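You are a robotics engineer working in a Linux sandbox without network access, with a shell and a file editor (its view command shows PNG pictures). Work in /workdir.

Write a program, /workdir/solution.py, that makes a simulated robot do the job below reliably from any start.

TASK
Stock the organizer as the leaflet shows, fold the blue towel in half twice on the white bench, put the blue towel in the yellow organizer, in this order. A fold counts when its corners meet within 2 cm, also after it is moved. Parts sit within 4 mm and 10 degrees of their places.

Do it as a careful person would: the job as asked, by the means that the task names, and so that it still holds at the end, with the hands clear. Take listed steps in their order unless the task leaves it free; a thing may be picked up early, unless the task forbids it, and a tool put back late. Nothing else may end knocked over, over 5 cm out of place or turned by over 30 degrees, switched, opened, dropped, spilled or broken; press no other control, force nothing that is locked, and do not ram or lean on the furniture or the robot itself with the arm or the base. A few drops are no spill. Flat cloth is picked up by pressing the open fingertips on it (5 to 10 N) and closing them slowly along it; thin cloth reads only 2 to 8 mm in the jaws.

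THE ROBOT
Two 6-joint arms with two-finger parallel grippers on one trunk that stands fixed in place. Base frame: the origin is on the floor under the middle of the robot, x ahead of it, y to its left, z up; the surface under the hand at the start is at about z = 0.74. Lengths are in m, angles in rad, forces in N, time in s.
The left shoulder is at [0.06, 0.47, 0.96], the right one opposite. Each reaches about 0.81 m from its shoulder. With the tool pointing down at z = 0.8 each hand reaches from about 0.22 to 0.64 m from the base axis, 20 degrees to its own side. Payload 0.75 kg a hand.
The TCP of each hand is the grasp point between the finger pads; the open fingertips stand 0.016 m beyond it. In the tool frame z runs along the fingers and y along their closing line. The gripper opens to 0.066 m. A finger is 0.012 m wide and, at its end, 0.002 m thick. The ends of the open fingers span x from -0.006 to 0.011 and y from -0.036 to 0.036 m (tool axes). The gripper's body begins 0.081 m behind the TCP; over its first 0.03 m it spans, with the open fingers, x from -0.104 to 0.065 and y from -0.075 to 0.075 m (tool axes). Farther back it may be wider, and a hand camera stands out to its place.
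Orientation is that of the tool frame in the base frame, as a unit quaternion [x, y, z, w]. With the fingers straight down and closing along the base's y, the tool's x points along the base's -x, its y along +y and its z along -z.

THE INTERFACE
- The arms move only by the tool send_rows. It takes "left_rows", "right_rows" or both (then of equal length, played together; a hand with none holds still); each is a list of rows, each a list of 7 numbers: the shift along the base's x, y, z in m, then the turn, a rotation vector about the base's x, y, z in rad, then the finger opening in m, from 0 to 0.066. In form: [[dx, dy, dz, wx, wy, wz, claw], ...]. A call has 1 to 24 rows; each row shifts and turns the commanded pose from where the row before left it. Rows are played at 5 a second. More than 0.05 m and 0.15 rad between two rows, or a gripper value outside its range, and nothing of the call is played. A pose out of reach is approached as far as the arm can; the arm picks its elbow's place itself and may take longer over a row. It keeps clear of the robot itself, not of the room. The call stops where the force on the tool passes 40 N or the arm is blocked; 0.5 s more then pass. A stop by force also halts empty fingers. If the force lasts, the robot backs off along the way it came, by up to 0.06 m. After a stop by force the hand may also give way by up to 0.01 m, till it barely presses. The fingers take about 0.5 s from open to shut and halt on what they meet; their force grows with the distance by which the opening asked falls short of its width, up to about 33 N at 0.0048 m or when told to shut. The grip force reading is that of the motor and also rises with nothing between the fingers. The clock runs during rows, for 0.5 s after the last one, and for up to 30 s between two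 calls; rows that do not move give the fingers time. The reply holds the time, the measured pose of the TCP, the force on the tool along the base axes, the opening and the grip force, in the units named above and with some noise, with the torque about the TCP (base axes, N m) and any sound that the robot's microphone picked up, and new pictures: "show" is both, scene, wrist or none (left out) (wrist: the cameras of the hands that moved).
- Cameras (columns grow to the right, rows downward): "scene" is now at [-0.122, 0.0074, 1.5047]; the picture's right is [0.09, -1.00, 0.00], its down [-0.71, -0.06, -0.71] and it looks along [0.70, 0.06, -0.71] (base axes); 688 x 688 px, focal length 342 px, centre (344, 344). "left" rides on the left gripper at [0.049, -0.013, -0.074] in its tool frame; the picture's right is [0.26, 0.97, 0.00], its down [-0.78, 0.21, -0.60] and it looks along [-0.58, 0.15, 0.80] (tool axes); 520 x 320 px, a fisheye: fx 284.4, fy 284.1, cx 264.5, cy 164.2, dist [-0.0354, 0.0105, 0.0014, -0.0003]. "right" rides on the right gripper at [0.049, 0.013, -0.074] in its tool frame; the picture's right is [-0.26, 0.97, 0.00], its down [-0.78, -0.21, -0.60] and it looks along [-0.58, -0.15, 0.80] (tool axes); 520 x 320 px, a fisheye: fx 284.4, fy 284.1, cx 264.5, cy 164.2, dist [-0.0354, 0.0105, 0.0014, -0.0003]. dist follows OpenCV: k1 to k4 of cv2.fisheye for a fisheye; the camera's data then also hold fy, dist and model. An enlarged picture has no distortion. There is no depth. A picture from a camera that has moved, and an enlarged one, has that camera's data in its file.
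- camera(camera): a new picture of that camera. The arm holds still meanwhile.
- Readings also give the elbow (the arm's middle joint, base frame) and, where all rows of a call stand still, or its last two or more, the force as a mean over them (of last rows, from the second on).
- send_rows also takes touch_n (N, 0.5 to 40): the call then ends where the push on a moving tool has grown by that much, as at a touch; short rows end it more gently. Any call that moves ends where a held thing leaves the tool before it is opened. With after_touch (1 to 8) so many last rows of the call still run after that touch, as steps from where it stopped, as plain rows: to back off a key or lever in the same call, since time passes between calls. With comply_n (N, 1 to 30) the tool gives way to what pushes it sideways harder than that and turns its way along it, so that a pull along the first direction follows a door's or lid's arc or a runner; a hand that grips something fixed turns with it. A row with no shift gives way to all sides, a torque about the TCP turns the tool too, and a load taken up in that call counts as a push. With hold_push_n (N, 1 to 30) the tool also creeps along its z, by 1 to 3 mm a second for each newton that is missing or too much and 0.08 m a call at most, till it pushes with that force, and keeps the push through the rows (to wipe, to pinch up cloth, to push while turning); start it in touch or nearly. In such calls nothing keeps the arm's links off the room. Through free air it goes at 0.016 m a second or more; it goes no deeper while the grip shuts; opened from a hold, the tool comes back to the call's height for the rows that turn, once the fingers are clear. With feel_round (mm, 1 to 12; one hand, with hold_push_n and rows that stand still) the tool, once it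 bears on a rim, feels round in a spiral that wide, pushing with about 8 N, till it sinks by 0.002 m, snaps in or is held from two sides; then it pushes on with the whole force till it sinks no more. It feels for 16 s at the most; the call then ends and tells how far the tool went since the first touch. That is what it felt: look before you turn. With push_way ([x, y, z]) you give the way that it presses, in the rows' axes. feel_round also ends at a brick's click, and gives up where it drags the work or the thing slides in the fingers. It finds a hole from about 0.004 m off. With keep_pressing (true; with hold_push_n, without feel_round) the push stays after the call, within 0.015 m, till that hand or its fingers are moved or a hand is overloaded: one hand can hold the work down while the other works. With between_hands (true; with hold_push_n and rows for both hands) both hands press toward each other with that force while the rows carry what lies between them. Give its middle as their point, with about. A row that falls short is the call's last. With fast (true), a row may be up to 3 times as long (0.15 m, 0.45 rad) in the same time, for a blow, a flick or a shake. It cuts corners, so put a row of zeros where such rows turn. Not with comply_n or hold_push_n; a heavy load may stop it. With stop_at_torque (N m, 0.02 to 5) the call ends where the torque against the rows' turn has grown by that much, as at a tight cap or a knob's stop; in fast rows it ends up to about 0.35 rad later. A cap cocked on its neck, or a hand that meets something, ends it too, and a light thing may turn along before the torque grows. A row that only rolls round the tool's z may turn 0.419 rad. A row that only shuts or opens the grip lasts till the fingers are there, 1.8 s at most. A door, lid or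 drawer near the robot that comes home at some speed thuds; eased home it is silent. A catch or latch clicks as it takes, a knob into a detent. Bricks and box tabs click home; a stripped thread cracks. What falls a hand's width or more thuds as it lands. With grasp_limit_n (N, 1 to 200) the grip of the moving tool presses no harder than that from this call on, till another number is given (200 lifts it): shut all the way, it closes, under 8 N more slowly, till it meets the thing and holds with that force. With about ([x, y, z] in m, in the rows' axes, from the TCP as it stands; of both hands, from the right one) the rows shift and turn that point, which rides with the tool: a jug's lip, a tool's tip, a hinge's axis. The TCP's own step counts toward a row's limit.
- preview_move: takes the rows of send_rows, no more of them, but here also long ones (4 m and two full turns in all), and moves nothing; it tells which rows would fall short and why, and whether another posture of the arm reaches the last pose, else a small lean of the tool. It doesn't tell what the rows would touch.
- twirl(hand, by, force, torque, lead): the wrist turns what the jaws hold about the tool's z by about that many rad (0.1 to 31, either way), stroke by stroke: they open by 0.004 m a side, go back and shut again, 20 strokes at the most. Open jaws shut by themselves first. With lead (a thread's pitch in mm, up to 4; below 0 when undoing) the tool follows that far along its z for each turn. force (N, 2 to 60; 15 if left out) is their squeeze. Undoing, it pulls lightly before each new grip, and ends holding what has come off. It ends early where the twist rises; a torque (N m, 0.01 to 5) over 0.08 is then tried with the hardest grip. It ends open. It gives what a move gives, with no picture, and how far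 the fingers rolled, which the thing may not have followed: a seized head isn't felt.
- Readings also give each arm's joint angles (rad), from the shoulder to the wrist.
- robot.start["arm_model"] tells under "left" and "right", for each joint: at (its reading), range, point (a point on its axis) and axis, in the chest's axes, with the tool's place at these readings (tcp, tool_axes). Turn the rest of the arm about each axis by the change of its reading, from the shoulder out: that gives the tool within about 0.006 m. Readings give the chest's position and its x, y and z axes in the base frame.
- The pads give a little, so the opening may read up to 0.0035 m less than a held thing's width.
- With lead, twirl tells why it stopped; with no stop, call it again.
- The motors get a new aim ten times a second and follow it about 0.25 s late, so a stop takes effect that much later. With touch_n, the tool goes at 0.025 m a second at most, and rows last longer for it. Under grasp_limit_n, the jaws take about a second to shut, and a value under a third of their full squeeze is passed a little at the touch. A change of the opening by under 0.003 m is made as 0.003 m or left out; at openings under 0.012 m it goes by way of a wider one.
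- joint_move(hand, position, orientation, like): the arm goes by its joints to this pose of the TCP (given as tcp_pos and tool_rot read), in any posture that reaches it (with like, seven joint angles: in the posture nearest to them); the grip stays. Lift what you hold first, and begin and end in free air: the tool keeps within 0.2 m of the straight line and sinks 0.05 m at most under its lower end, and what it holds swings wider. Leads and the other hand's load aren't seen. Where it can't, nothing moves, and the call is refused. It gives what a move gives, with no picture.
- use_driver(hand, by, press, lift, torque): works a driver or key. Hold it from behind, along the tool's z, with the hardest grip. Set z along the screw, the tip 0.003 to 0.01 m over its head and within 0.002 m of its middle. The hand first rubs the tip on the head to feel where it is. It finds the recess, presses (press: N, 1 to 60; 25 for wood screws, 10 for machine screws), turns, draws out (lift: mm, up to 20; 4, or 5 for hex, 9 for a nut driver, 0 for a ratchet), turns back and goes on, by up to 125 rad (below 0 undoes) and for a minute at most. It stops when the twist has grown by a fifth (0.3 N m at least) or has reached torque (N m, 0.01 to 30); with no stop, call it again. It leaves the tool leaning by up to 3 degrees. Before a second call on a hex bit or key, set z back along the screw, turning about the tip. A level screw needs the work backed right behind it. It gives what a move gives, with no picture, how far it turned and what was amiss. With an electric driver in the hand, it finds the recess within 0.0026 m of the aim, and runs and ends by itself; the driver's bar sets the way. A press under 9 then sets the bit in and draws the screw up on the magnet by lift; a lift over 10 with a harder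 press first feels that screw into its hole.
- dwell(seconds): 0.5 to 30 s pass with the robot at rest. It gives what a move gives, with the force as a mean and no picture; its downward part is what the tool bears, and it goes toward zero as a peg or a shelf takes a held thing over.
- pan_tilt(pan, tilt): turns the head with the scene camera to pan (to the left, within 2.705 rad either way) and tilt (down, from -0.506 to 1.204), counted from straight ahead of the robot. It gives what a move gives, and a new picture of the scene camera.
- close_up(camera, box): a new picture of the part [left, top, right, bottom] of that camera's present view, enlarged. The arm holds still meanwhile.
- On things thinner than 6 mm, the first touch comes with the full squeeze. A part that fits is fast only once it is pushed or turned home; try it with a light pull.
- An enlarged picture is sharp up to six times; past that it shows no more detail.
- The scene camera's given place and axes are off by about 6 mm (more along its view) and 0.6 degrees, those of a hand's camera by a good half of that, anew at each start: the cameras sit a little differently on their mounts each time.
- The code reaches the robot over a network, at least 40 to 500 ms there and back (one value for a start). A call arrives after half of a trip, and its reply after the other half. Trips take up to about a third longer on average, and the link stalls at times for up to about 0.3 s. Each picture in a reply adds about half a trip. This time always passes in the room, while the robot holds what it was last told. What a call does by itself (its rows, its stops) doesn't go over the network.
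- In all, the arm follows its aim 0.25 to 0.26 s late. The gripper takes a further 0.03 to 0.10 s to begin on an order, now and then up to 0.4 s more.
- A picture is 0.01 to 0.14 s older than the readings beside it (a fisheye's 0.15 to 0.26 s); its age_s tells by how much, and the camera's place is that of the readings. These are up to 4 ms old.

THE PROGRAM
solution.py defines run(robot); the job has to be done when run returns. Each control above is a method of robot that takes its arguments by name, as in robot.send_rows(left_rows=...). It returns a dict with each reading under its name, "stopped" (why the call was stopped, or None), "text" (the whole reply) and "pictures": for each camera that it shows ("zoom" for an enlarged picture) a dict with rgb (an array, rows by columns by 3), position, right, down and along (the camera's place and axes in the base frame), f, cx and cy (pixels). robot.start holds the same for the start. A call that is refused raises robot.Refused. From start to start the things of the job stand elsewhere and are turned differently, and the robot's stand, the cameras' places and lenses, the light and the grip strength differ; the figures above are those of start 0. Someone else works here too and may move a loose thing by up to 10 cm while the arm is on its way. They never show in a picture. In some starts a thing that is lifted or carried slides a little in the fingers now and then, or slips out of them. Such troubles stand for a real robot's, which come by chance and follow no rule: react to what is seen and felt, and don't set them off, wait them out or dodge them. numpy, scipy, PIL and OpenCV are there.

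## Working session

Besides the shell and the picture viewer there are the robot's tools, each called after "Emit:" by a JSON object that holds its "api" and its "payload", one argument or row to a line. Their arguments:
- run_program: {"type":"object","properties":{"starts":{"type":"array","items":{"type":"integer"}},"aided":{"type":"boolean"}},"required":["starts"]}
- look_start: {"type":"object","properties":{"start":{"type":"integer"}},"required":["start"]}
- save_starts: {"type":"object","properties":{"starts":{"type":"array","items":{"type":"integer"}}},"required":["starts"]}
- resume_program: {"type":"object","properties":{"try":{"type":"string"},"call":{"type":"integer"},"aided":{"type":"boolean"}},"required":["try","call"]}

Start 0 reads:
time: 0.0
left_tcp_pos: [0.3176, 0.1568, 1.0261]
left_tool_rot: [0.001, 1.0, 0.003, -0.003]
left_wrist_force: [-0.4, 0.4, 0.6]
left_moment: [0.01, 0.0, -0.03]
left_grip_width: 0.066
left_gripper_force: 0.0
left_joint angles: [0.881, 0.166, 0.0, 1.473, 0.002, 1.511, 0.88]
left_elbow: [0.129, 0.387, 1.2457]
right_tcp_pos: [0.3343, -0.1173, 1.0527]
right_tool_rot: [-0.002, 1.0, -0.004, -0.003]
right_wrist_force: [0.5, -0.7, -0.1]
right_moment: [0.06, -0.03, -0.03]
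right_grip_width: 0.066
right_gripper_force: 0.1
right_joint angles: [0.909, 0.316, 0.0, 1.168, 0.0, 1.669, 0.906]
right_elbow: [0.1519, -0.3512, 1.2268]
chest position: [0.0001, 0.0001, 0.96]
chest axes: [[1.0, 0.0004, 0.0], [-0.0004, 1.0, 0.0], [0.0, 0.0, 1.0]]
head pan, tilt: [0.087, 0.787]
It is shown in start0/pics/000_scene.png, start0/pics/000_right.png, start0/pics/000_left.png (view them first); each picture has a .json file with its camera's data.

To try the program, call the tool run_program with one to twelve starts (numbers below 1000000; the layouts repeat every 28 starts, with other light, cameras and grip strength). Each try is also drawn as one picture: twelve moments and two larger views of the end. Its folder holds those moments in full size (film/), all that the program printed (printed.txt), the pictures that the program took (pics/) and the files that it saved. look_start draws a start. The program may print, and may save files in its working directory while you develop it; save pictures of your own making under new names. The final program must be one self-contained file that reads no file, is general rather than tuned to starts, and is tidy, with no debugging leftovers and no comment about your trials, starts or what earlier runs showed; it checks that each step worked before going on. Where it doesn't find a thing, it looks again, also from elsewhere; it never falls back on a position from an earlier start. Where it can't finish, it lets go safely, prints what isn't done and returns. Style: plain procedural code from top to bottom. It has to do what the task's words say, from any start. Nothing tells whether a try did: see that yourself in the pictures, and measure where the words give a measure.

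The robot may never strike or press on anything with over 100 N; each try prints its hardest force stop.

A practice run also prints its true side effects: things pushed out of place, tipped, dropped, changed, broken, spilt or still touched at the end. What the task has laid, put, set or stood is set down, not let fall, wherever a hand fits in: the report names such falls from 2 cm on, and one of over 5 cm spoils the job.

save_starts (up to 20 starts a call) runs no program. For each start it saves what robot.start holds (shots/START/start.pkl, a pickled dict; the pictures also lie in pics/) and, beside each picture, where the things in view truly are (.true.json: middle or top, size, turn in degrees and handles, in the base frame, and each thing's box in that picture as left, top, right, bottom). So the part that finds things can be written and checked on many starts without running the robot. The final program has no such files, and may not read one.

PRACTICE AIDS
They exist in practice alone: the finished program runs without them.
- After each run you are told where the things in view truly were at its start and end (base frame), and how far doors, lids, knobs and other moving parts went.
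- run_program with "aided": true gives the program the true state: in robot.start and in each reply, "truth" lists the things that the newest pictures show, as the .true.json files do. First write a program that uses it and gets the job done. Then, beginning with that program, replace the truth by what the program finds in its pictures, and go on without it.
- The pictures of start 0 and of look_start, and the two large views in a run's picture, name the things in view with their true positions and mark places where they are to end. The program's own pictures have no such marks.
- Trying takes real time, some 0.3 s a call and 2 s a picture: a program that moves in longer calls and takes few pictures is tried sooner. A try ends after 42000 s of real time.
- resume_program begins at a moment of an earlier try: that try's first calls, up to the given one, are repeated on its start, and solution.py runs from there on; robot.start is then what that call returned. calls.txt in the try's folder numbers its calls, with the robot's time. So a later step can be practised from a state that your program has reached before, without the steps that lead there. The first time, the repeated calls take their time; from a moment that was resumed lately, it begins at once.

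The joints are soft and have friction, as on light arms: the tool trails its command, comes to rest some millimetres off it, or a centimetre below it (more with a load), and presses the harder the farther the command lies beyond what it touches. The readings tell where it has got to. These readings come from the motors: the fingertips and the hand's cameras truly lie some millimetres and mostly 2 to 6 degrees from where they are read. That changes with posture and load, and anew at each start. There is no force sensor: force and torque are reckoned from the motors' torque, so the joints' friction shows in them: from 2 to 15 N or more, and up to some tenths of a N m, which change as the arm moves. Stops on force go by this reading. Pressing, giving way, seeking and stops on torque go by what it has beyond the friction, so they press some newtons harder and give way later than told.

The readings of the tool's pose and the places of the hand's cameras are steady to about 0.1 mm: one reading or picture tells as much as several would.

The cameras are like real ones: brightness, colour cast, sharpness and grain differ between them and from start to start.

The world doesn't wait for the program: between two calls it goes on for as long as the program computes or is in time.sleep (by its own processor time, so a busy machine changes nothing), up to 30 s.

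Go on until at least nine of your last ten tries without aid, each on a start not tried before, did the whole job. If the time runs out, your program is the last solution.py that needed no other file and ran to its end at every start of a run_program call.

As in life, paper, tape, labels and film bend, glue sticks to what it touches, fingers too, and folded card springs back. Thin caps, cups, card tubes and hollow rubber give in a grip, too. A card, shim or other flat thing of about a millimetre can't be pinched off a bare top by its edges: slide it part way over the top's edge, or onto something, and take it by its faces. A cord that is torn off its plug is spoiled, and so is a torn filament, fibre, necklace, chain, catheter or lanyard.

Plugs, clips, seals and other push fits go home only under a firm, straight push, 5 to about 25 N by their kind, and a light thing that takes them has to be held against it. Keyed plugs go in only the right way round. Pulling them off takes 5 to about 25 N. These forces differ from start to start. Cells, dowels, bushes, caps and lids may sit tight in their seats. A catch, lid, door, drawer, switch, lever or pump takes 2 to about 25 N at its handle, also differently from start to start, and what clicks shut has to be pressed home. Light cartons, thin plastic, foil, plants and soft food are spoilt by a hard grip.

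```bash
cd /workdir; ls -laR . | head -50; cat start0/pics/*.json; nproc; free -g; python3 -V
```

```text
.:
total 16
drwxr-xr-x  4 agent agent 4096 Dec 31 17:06 .
drwxr-xr-x 22 root  root  4096 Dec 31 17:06 ..
drwxr-xr-x  2 agent agent 4096 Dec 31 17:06 pics
drwxr-xr-x  3 agent agent 4096 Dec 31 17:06 start0

./pics:
total 8
drwxr-xr-x 2 agent agent 4096 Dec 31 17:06 .
drwxr-xr-x 4 agent agent 4096 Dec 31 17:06 ..

./start0:
total 12
drwxr-xr-x 3 agent agent 4096 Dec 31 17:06 .
drwxr-xr-x 4 agent agent 4096 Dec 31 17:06 ..
drwxr-xr-x 2 agent agent 4096 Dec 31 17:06 pics

./start0/pics:
total 1128
drwxr-xr-x 2 agent agent   4096 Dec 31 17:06 .
drwxr-xr-x 3 agent agent   4096 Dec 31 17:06 ..
-rw-r--r-- 1 agent agent    275 Jan  1  1970 000_left.json
-rw-r--r-- 1 agent agent 242546 Jan  1  1970 000_left.png
-rw-r--r-- 1 agent agent    277 Jan  1  1970 000_right.json
-rw-r--r-- 1 agent agent 238362 Jan  1  1970 000_right.png
-rw-r--r-- 1 agent agent    198 Jan  1  1970 000_scene.json
-rw-r--r-- 1 agent agent 643456 Jan  1  1970 000_scene.png
{"position": [0.2692, 0.1437, 1.1003], "right": [-0.2534, 0.9673, 0.0088], "down": [0.7799, 0.1989, 0.5935], "along": [0.5723, 0.1573, -0.8048], "f": 284.4, "cx": 264.5, "cy": 164.2, "fy": 284.1, "dist": [-0.0354, 0.0105, 0.0014, -0.0003], "model": "fisheye", "age_s": 0.233}{"position": [0.2853, -0.1032, 1.1268], "right": [0.2539, 0.9672, -0.0082], "down": [0.7799, -0.1998, 0.5932], "along": [0.5721, -0.157, -0.8051], "f": 284.4, "cx": 264.5, "cy": 164.2, "fy": 284.1, "dist": [-0.0354, 0.0105, 0.0014, -0.0003], "model": "fisheye", "age_s": 0.233}{"position": [-0.122, 0.0074, 1.5047], "right": [0.0877, -0.9961, 0.0], "down": [-0.7059, -0.0622, -0.7056], "along": [0.7029, 0.0619, -0.7086], "f": 342.5, "cx": 344.0, "cy": 344.0, "age_s": 0.027}2
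               total        used        free      shared  buff/cache   available
Mem:               3           0           3           0           0           3
Swap:              0           0           0
Python 3.13.15
```

View /workdir/start0/pics/000_scene.png

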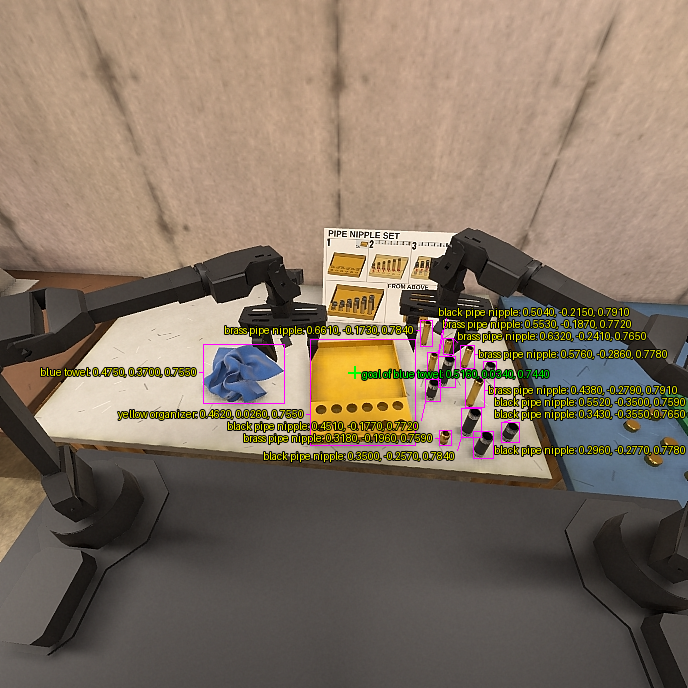

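View /workdir/start0/pics/000_right.png

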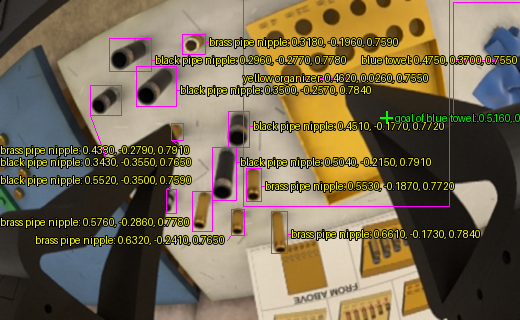

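View /workdir/start0/pics/000_left.png

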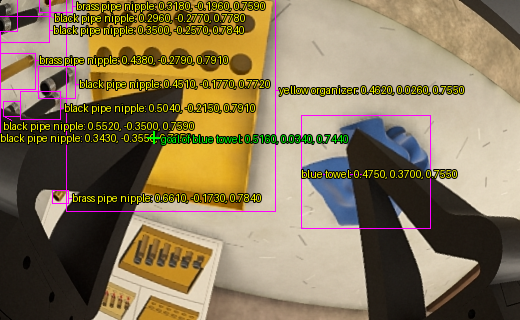

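Emit:
{"api": "save_starts", "payload": {
  "starts": [0,1,2,3,4,5,6,7,8,9,10,11,12,13]
}}

```text
shots/0: start.pkl, pics/000_scene.true.json, pics/000_right.true.json, pics/000_left.true.json
shots/1: start.pkl, pics/000_scene.true.json, pics/000_right.true.json, pics/000_left.true.json
shots/2: start.pkl, pics/000_scene.true.json, pics/000_right.true.json, pics/000_left.true.json
shots/3: start.pkl, pics/000_scene.true.json, pics/000_right.true.json, pics/000_left.true.json
shots/4: start.pkl, pics/000_scene.true.json, pics/000_right.true.json, pics/000_left.true.json
shots/5: start.pkl, pics/000_scene.true.json, pics/000_right.true.json, pics/000_left.true.json
shots/6: start.pkl, pics/000_scene.true.json, pics/000_right.true.json, pics/000_left.true.json
shots/7: start.pkl, pics/000_scene.true.json, pics/000_right.true.json, pics/000_left.true.json
shots/8: start.pkl, pics/000_scene.true.json, pics/000_right.true.json, pics/000_left.true.json
shots/9: start.pkl, pics/000_scene.true.json, pics/000_right.true.json, pics/000_left.true.json
shots/10: start.pkl, pics/000_scene.true.json, pics/000_right.true.json, pics/000_left.true.json
shots/11: start.pkl, pics/000_scene.true.json, pics/000_right.true.json, pics/000_left.true.json
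shots/12: start.pkl, pics/000_scene.true.json, pics/000_right.true.json, pics/000_left.true.json
shots/13: start.pkl, pics/000_scene.true.json, pics/000_right.true.json, pics/000_left.true.json
```

Emit:
{"api": "look_start", "payload": {
  "start": 1
}}

```text
time: 0.0
left_tcp_pos: [0.2827, 0.0665, 1.0604]
left_tool_rot: [0.0, 1.0, 0.005, -0.003]
left_wrist_force: [-0.4, -0.2, 0.2]
left_moment: [0.04, 0.0, 0.0]
left_grip_width: 0.0661
left_gripper_force: 0.1
left_joint angles: [1.066, 0.379, 0.0, 1.045, 0.0, 1.728, 1.065]
left_elbow: [0.14, 0.3241, 1.2169]
right_tcp_pos: [0.4009, -0.2052, 0.9884]
right_tool_rot: [0.0, 1.0, -0.003, -0.005]
right_wrist_force: [-0.1, -0.2, 0.7]
right_moment: [-0.02, -0.01, -0.01]
right_grip_width: 0.0661
right_gripper_force: 0.0
right_joint angles: [0.66, 0.272, 0.0, 1.45, 0.0, 1.433, 0.66]
right_elbow: [0.1688, -0.385, 1.2327]
chest position: [-0.0, -0.0001, 0.9601]
chest axes: [[1.0, 0.0, 0.0], [0.0, 1.0, 0.0], [0.0, 0.0, 1.0]]
head pan, tilt: [-0.059, 0.902]
pictures: runs/002_start1/pics/000_scene.png, runs/002_start1/pics/000_right.png, runs/002_start1/pics/000_left.png
```

```bash
cd /workdir; ls -R shots/0; cat shots/0/pics/000_scene.true.json; python3 -c "
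import pickle
s=pickle.load(open('shots/0/start.pkl','rb'))
for k,v in s.items():
    if k=='pictures':
        for c,p in v.items(): print(c,{a:(b if a!='rgb' else b.shape) for a,b in p.items()})
    else: print(k,':',v)
"; pip list 2>/dev/null
```

```text
shots/0:
pics
start.pkl

shots/0/pics:
000_left.json
000_left.png
000_left.true.json
000_right.json
000_right.png
000_right.true.json
000_scene.json
000_scene.png
000_scene.true.json
{"time_s": 0.0, "things": [{"name": "yellow organizer", "centre": [0.462, 0.026, 0.755], "size": [0.256, 0.33, 0.03], "yaw": -81.0, "tilt": 0, "foot_top_z": [0.74, 0.77], "box": [310, 339, 415, 445]}, {"name": "brass pipe nipple", "centre": [0.318, -0.196, 0.759], "size": [0.021, 0.021, 0.038], "yaw": -177.0, "tilt": 0, "foot_top_z": [0.74, 0.778], "box": [439, 430, 451, 445]}, {"name": "brass pipe nipple", "centre": [0.632, -0.241, 0.765], "size": [0.021, 0.021, 0.051], "yaw": 127.0, "tilt": 0, "foot_top_z": [0.74, 0.791], "box": [443, 338, 453, 354]}, {"name": "brass pipe nipple", "centre": [0.553, -0.187, 0.772], "size": [0.021, 0.021, 0.064], "yaw": 106.0, "tilt": 0, "foot_top_z": [0.74, 0.803], "box": [427, 352, 438, 372]}, {"name": "brass pipe nipple", "centre": [0.576, -0.286, 0.778], "size": [0.021, 0.021, 0.076], "yaw": -31.0, "tilt": 0, "foot_top_z": [0.74, 0.816], "box": [460, 345, 474, 368]}, {"name": "brass pipe nipple", "centre": [0.661, -0.173, 0.784], "size": [0.021, 0.021, 0.089], "yaw": -54.0, "tilt": 0, "foot_top_z": [0.74, 0.829], "box": [420, 320, 432, 346]}, {"name": "brass pipe nipple", "centre": [0.438, -0.279, 0.791], "size": [0.021, 0.021, 0.102], "yaw": -87.0, "tilt": 0, "foot_top_z": [0.74, 0.842], "box": [465, 377, 484, 407]}, {"name": "black pipe nipple", "centre": [0.552, -0.35, 0.759], "size": [0.026, 0.026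, 0.038], "yaw": -84.0, "tilt": 0, "foot_top_z": [0.74, 0.778], "box": [483, 361, 496, 377]}, {"name": "black pipe nipple", "centre": [0.343, -0.355, 0.765], "size": [0.026, 0.026, 0.051], "yaw": -179.0, "tilt": 0, "foot_top_z": [0.74, 0.791], "box": [501, 422, 519, 442]}, {"name": "black pipe nipple", "centre": [0.451, -0.177, 0.772], "size": [0.026, 0.026, 0.064], "yaw": -65.0, "tilt": 0, "foot_top_z": [0.74, 0.803], "box": [425, 379, 440, 401]}, {"name": "black pipe nipple", "centre": [0.296, -0.277, 0.778], "size": [0.026, 0.026, 0.076], "yaw": 66.0, "tilt": 0, "foot_top_z": [0.74, 0.816], "box": [473, 431, 493, 458]}, {"name": "black pipe nipple", "centre": [0.35, -0.257, 0.784], "size": [0.026, 0.026, 0.089], "yaw": 119.0, "tilt": 0, "foot_top_z": [0.74, 0.829], "box": [461, 408, 481, 437]}, {"name": "black pipe nipple", "centre": [0.504, -0.215, 0.791], "size": [0.026, 0.026, 0.102], "yaw": 176.0, "tilt": 0, "foot_top_z": [0.74, 0.842], "box": [438, 356, 455, 387]}, {"name": "blue towel", "centre": [0.475, 0.37, 0.755], "corners": [[0.405, 0.427, 0.752], [0.422, 0.272, 0.741], [0.533, 0.271, 0.741], [0.585, 0.468, 0.741]], "top_z": 0.798, "own_corners": [[0.439, 0.372, 0.741], [0.402, 0.289, 0.764], [0.508, 0.244, 0.741], [0.585, 0.468, 0.741]], "lies_open": 0.36, "box": [203, 344, 284, 403]}, {"name": "white bench", "top": [0.595, 0.215, 0.74], "size": [1.28, 0.68], "yaw": -90.0}, {"name": "yellow organizer", "top": [0.516, 0.034, 0.744], "size": [0.246, 0.212], "yaw": -81.0}]}stopped : None
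text : time: 0.0
left_tcp_pos: [0.3176, 0.1568, 1.0261]
left_tool_rot: [0.001, 1.0, 0.003, -0.003]
left_wrist_force: [-0.4, 0.4, 0.6]
left_moment: [0.01, 0.0, -0.03]
left_grip_width: 0.066
left_gripper_force: 0.0
left_joint angles: [0.881, 0.166, 0.0, 1.473, 0.002, 1.511, 0.88]
left_elbow: [0.129, 0.387, 1.2457]
right_tcp_pos: [0.3343, -0.1173, 1.0527]
right_tool_rot: [-0.002, 1.0, -0.004, -0.003]
right_wrist_force: [0.5, -0.7, -0.1]
right_moment: [0.06, -0.03, -0.03]
right_grip_width: 0.066
right_gripper_force: 0.1
right_joint angles: [0.909, 0.316, 0.0, 1.168, 0.0, 1.669, 0.906]
right_elbow: [0.1519, -0.3512, 1.2268]
chest position: [0.0001, 0.0001, 0.96]
chest axes: [[1.0, 0.0004, 0.0], [-0.0004, 1.0, 0.0], [0.0, 0.0, 1.0]]
head pan, tilt: [0.087, 0.787]
time : 0.0
left_tcp_pos : [0.3176, 0.1568, 1.0261]
left_tool_rot : [0.001, 1.0, 0.003, -0.003]
left_wrist_force : [-0.4, 0.4, 0.6]
left_moment : [0.01, 0.0, -0.03]
left_grip_width : 0.066
left_gripper_force : 0.0
left_joint angles : [0.881, 0.166, 0.0, 1.473, 0.002, 1.511, 0.88]
left_elbow : [0.129, 0.387, 1.2457]
right_tcp_pos : [0.3343, -0.1173, 1.0527]
right_tool_rot : [-0.002, 1.0, -0.004, -0.003]
right_wrist_force : [0.5, -0.7, -0.1]
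right_moment : [0.06, -0.03, -0.03]
right_grip_width : 0.066
right_gripper_force : 0.1
right_joint angles : [0.909, 0.316, 0.0, 1.168, 0.0, 1.669, 0.906]
right_elbow : [0.1519, -0.3512, 1.2268]
chest position : [0.0001, 0.0001, 0.96]
chest axes : [[1.0, 0.0004, 0.0], [-0.0004, 1.0, 0.0], [0.0, 0.0, 1.0]]
head pan, tilt : [0.087, 0.787]
scene {'position': array([-0.122 ,  0.0074,  1.5047]), 'right': array([ 0.0877, -0.9961,  0.    ]), 'down': array([-0.7059, -0.0622, -0.7056]), 'along': array([ 0.7029,  0.0619, -0.7086]), 'f': 342.5, 'cx': 344.0, 'cy': 344.0, 'age_s': 0.027, 'rgb': (688, 688, 3)}
right {'position': array([ 0.2853, -0.1032,  1.1268]), 'right': array([ 0.2539,  0.9672, -0.0082]), 'down': array([ 0.7799, -0.1998,  0.5932]), 'along': array([ 0.5721, -0.157 , -0.8051]), 'f': 284.4, 'cx': 264.5, 'cy': 164.2, 'fy': 284.1, 'dist': array([-0.0354,  0.0105,  0.0014, -0.0003]), 'model': 'fisheye', 'age_s': 0.233, 'rgb': (320, 520, 3)}
left {'position': array([0.2692, 0.1437, 1.1003]), 'right': array([-0.2534,  0.9673,  0.0088]), 'down': array([0.7799, 0.1989, 0.5935]), 'along': array([ 0.5723,  0.1573, -0.8048]), 'f': 284.4, 'cx': 264.5, 'cy': 164.2, 'fy': 284.1, 'dist': array([-0.0354,  0.0105,  0.0014, -0.0003]), 'model': 'fisheye', 'age_s': 0.233, 'rgb': (320, 520, 3)}
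arm_model : {'left': {'at': [0.88174, 0.16563, 0.0, 1.47288, 0.00209, 1.51198, 0.87895], 'range': [[-3.05433, 3.05433], [-1.81514, 1.22173], [0.0, 0.0], [0.03491, 3.10669], [-3.05433, 3.05433], [-1.8326, 2.19911], [-3.05433, 3.05433]], 'point': [[0.06, 0.47, -0.048], [0.06, 0.47, 0.0], [0.06, 0.47, 0.0], [0.1288, 0.3865, 0.2861], [0.2557, 0.2325, 0.2725], [0.3191, 0.1555, 0.2658], [0.3184, 0.1561, 0.161]], 'axis': [[0.0, 0.0, -1.0], [0.7718, 0.6359, 0.0], [0.0, 0.0, 0.0], [0.7718, 0.6359, 0.0], [-0.6344, 0.77, 0.0677], [0.7717, 0.636, -0.002], [0.0073, -0.0056, 1.0]], 'slides': [False, False, False, False, False, False, False], 'tcp': [0.3177, 0.1566, 0.066], 'tool_axes': [[-1.0, 0.0019, 0.0065], [0.0019, 1.0, 0.0056], [-0.0065, 0.0056, -1.0]]}, 'right': {'at': [0.91001, 0.31678, 0.0, 1.1678, 0.00035, 1.66871, 0.90635], 'range': [[-3.05433, 3.05433], [-1.81514, 1.22173], [0.0, 0.0], [0.03491, 3.10669], [-3.05433, 3.05433], [-1.8326, 2.19911], [-3.05433, 3.05433]], 'point': [[0.06, -0.47, -0.0481], [0.06, -0.47, 0.0], [0.06, -0.47, 0.0], [0.1521, -0.3516, 0.2665], [0.2744, -0.1942, 0.2838], [0.3355, -0.1156, 0.2924], [0.3347, -0.1165, 0.1877]], 'axis': [[0.0, 0.0, 1.0], [-0.7895, 0.6137, 0.0], [0.0, 0.0, 0.0], [-0.7895, 0.6137, 0.0], [0.6114, 0.7866, 0.0863], [-0.7895, 0.6137, 0.0004], [-0.0074, -0.0088, -0.9999]], 'slides': [False, False, False, False, False, False, False], 'tcp': [0.3341, -0.1173, 0.0927], 'tool_axes': [[-1.0, -0.0029, 0.0066], [-0.003, 1.0, -0.0088], [-0.0066, -0.0088, -0.9999]]}}
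```

Emit:
{"api": "save_starts", "payload": {
  "starts": [14,15,16,17,18,19,20,21,22,23,24,25,26,27]
}}

```text
shots/14: start.pkl, pics/000_scene.true.json, pics/000_right.true.json, pics/000_left.true.json
shots/15: start.pkl, pics/000_scene.true.json, pics/000_right.true.json, pics/000_left.true.json
shots/16: start.pkl, pics/000_scene.true.json, pics/000_right.true.json, pics/000_left.true.json
shots/17: start.pkl, pics/000_scene.true.json, pics/000_right.true.json, pics/000_left.true.json
shots/18: start.pkl, pics/000_scene.true.json, pics/000_right.true.json, pics/000_left.true.json
shots/19: start.pkl, pics/000_scene.true.json, pics/000_right.true.json, pics/000_left.true.json
shots/20: start.pkl, pics/000_scene.true.json, pics/000_right.true.json, pics/000_left.true.json
shots/21: start.pkl, pics/000_scene.true.json, pics/000_right.true.json, pics/000_left.true.json
shots/22: start.pkl, pics/000_scene.true.json, pics/000_right.true.json, pics/000_left.true.json
shots/23: start.pkl, pics/000_scene.true.json, pics/000_right.true.json, pics/000_left.true.json
shots/24: start.pkl, pics/000_scene.true.json, pics/000_right.true.json, pics/000_left.true.json
shots/25: start.pkl, pics/000_scene.true.json, pics/000_right.true.json, pics/000_left.true.json
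shots/26: start.pkl, pics/000_scene.true.json, pics/000_right.true.json, pics/000_left.true.json
shots/27: start.pkl, pics/000_scene.true.json, pics/000_right.true.json, pics/000_left.true.json
```

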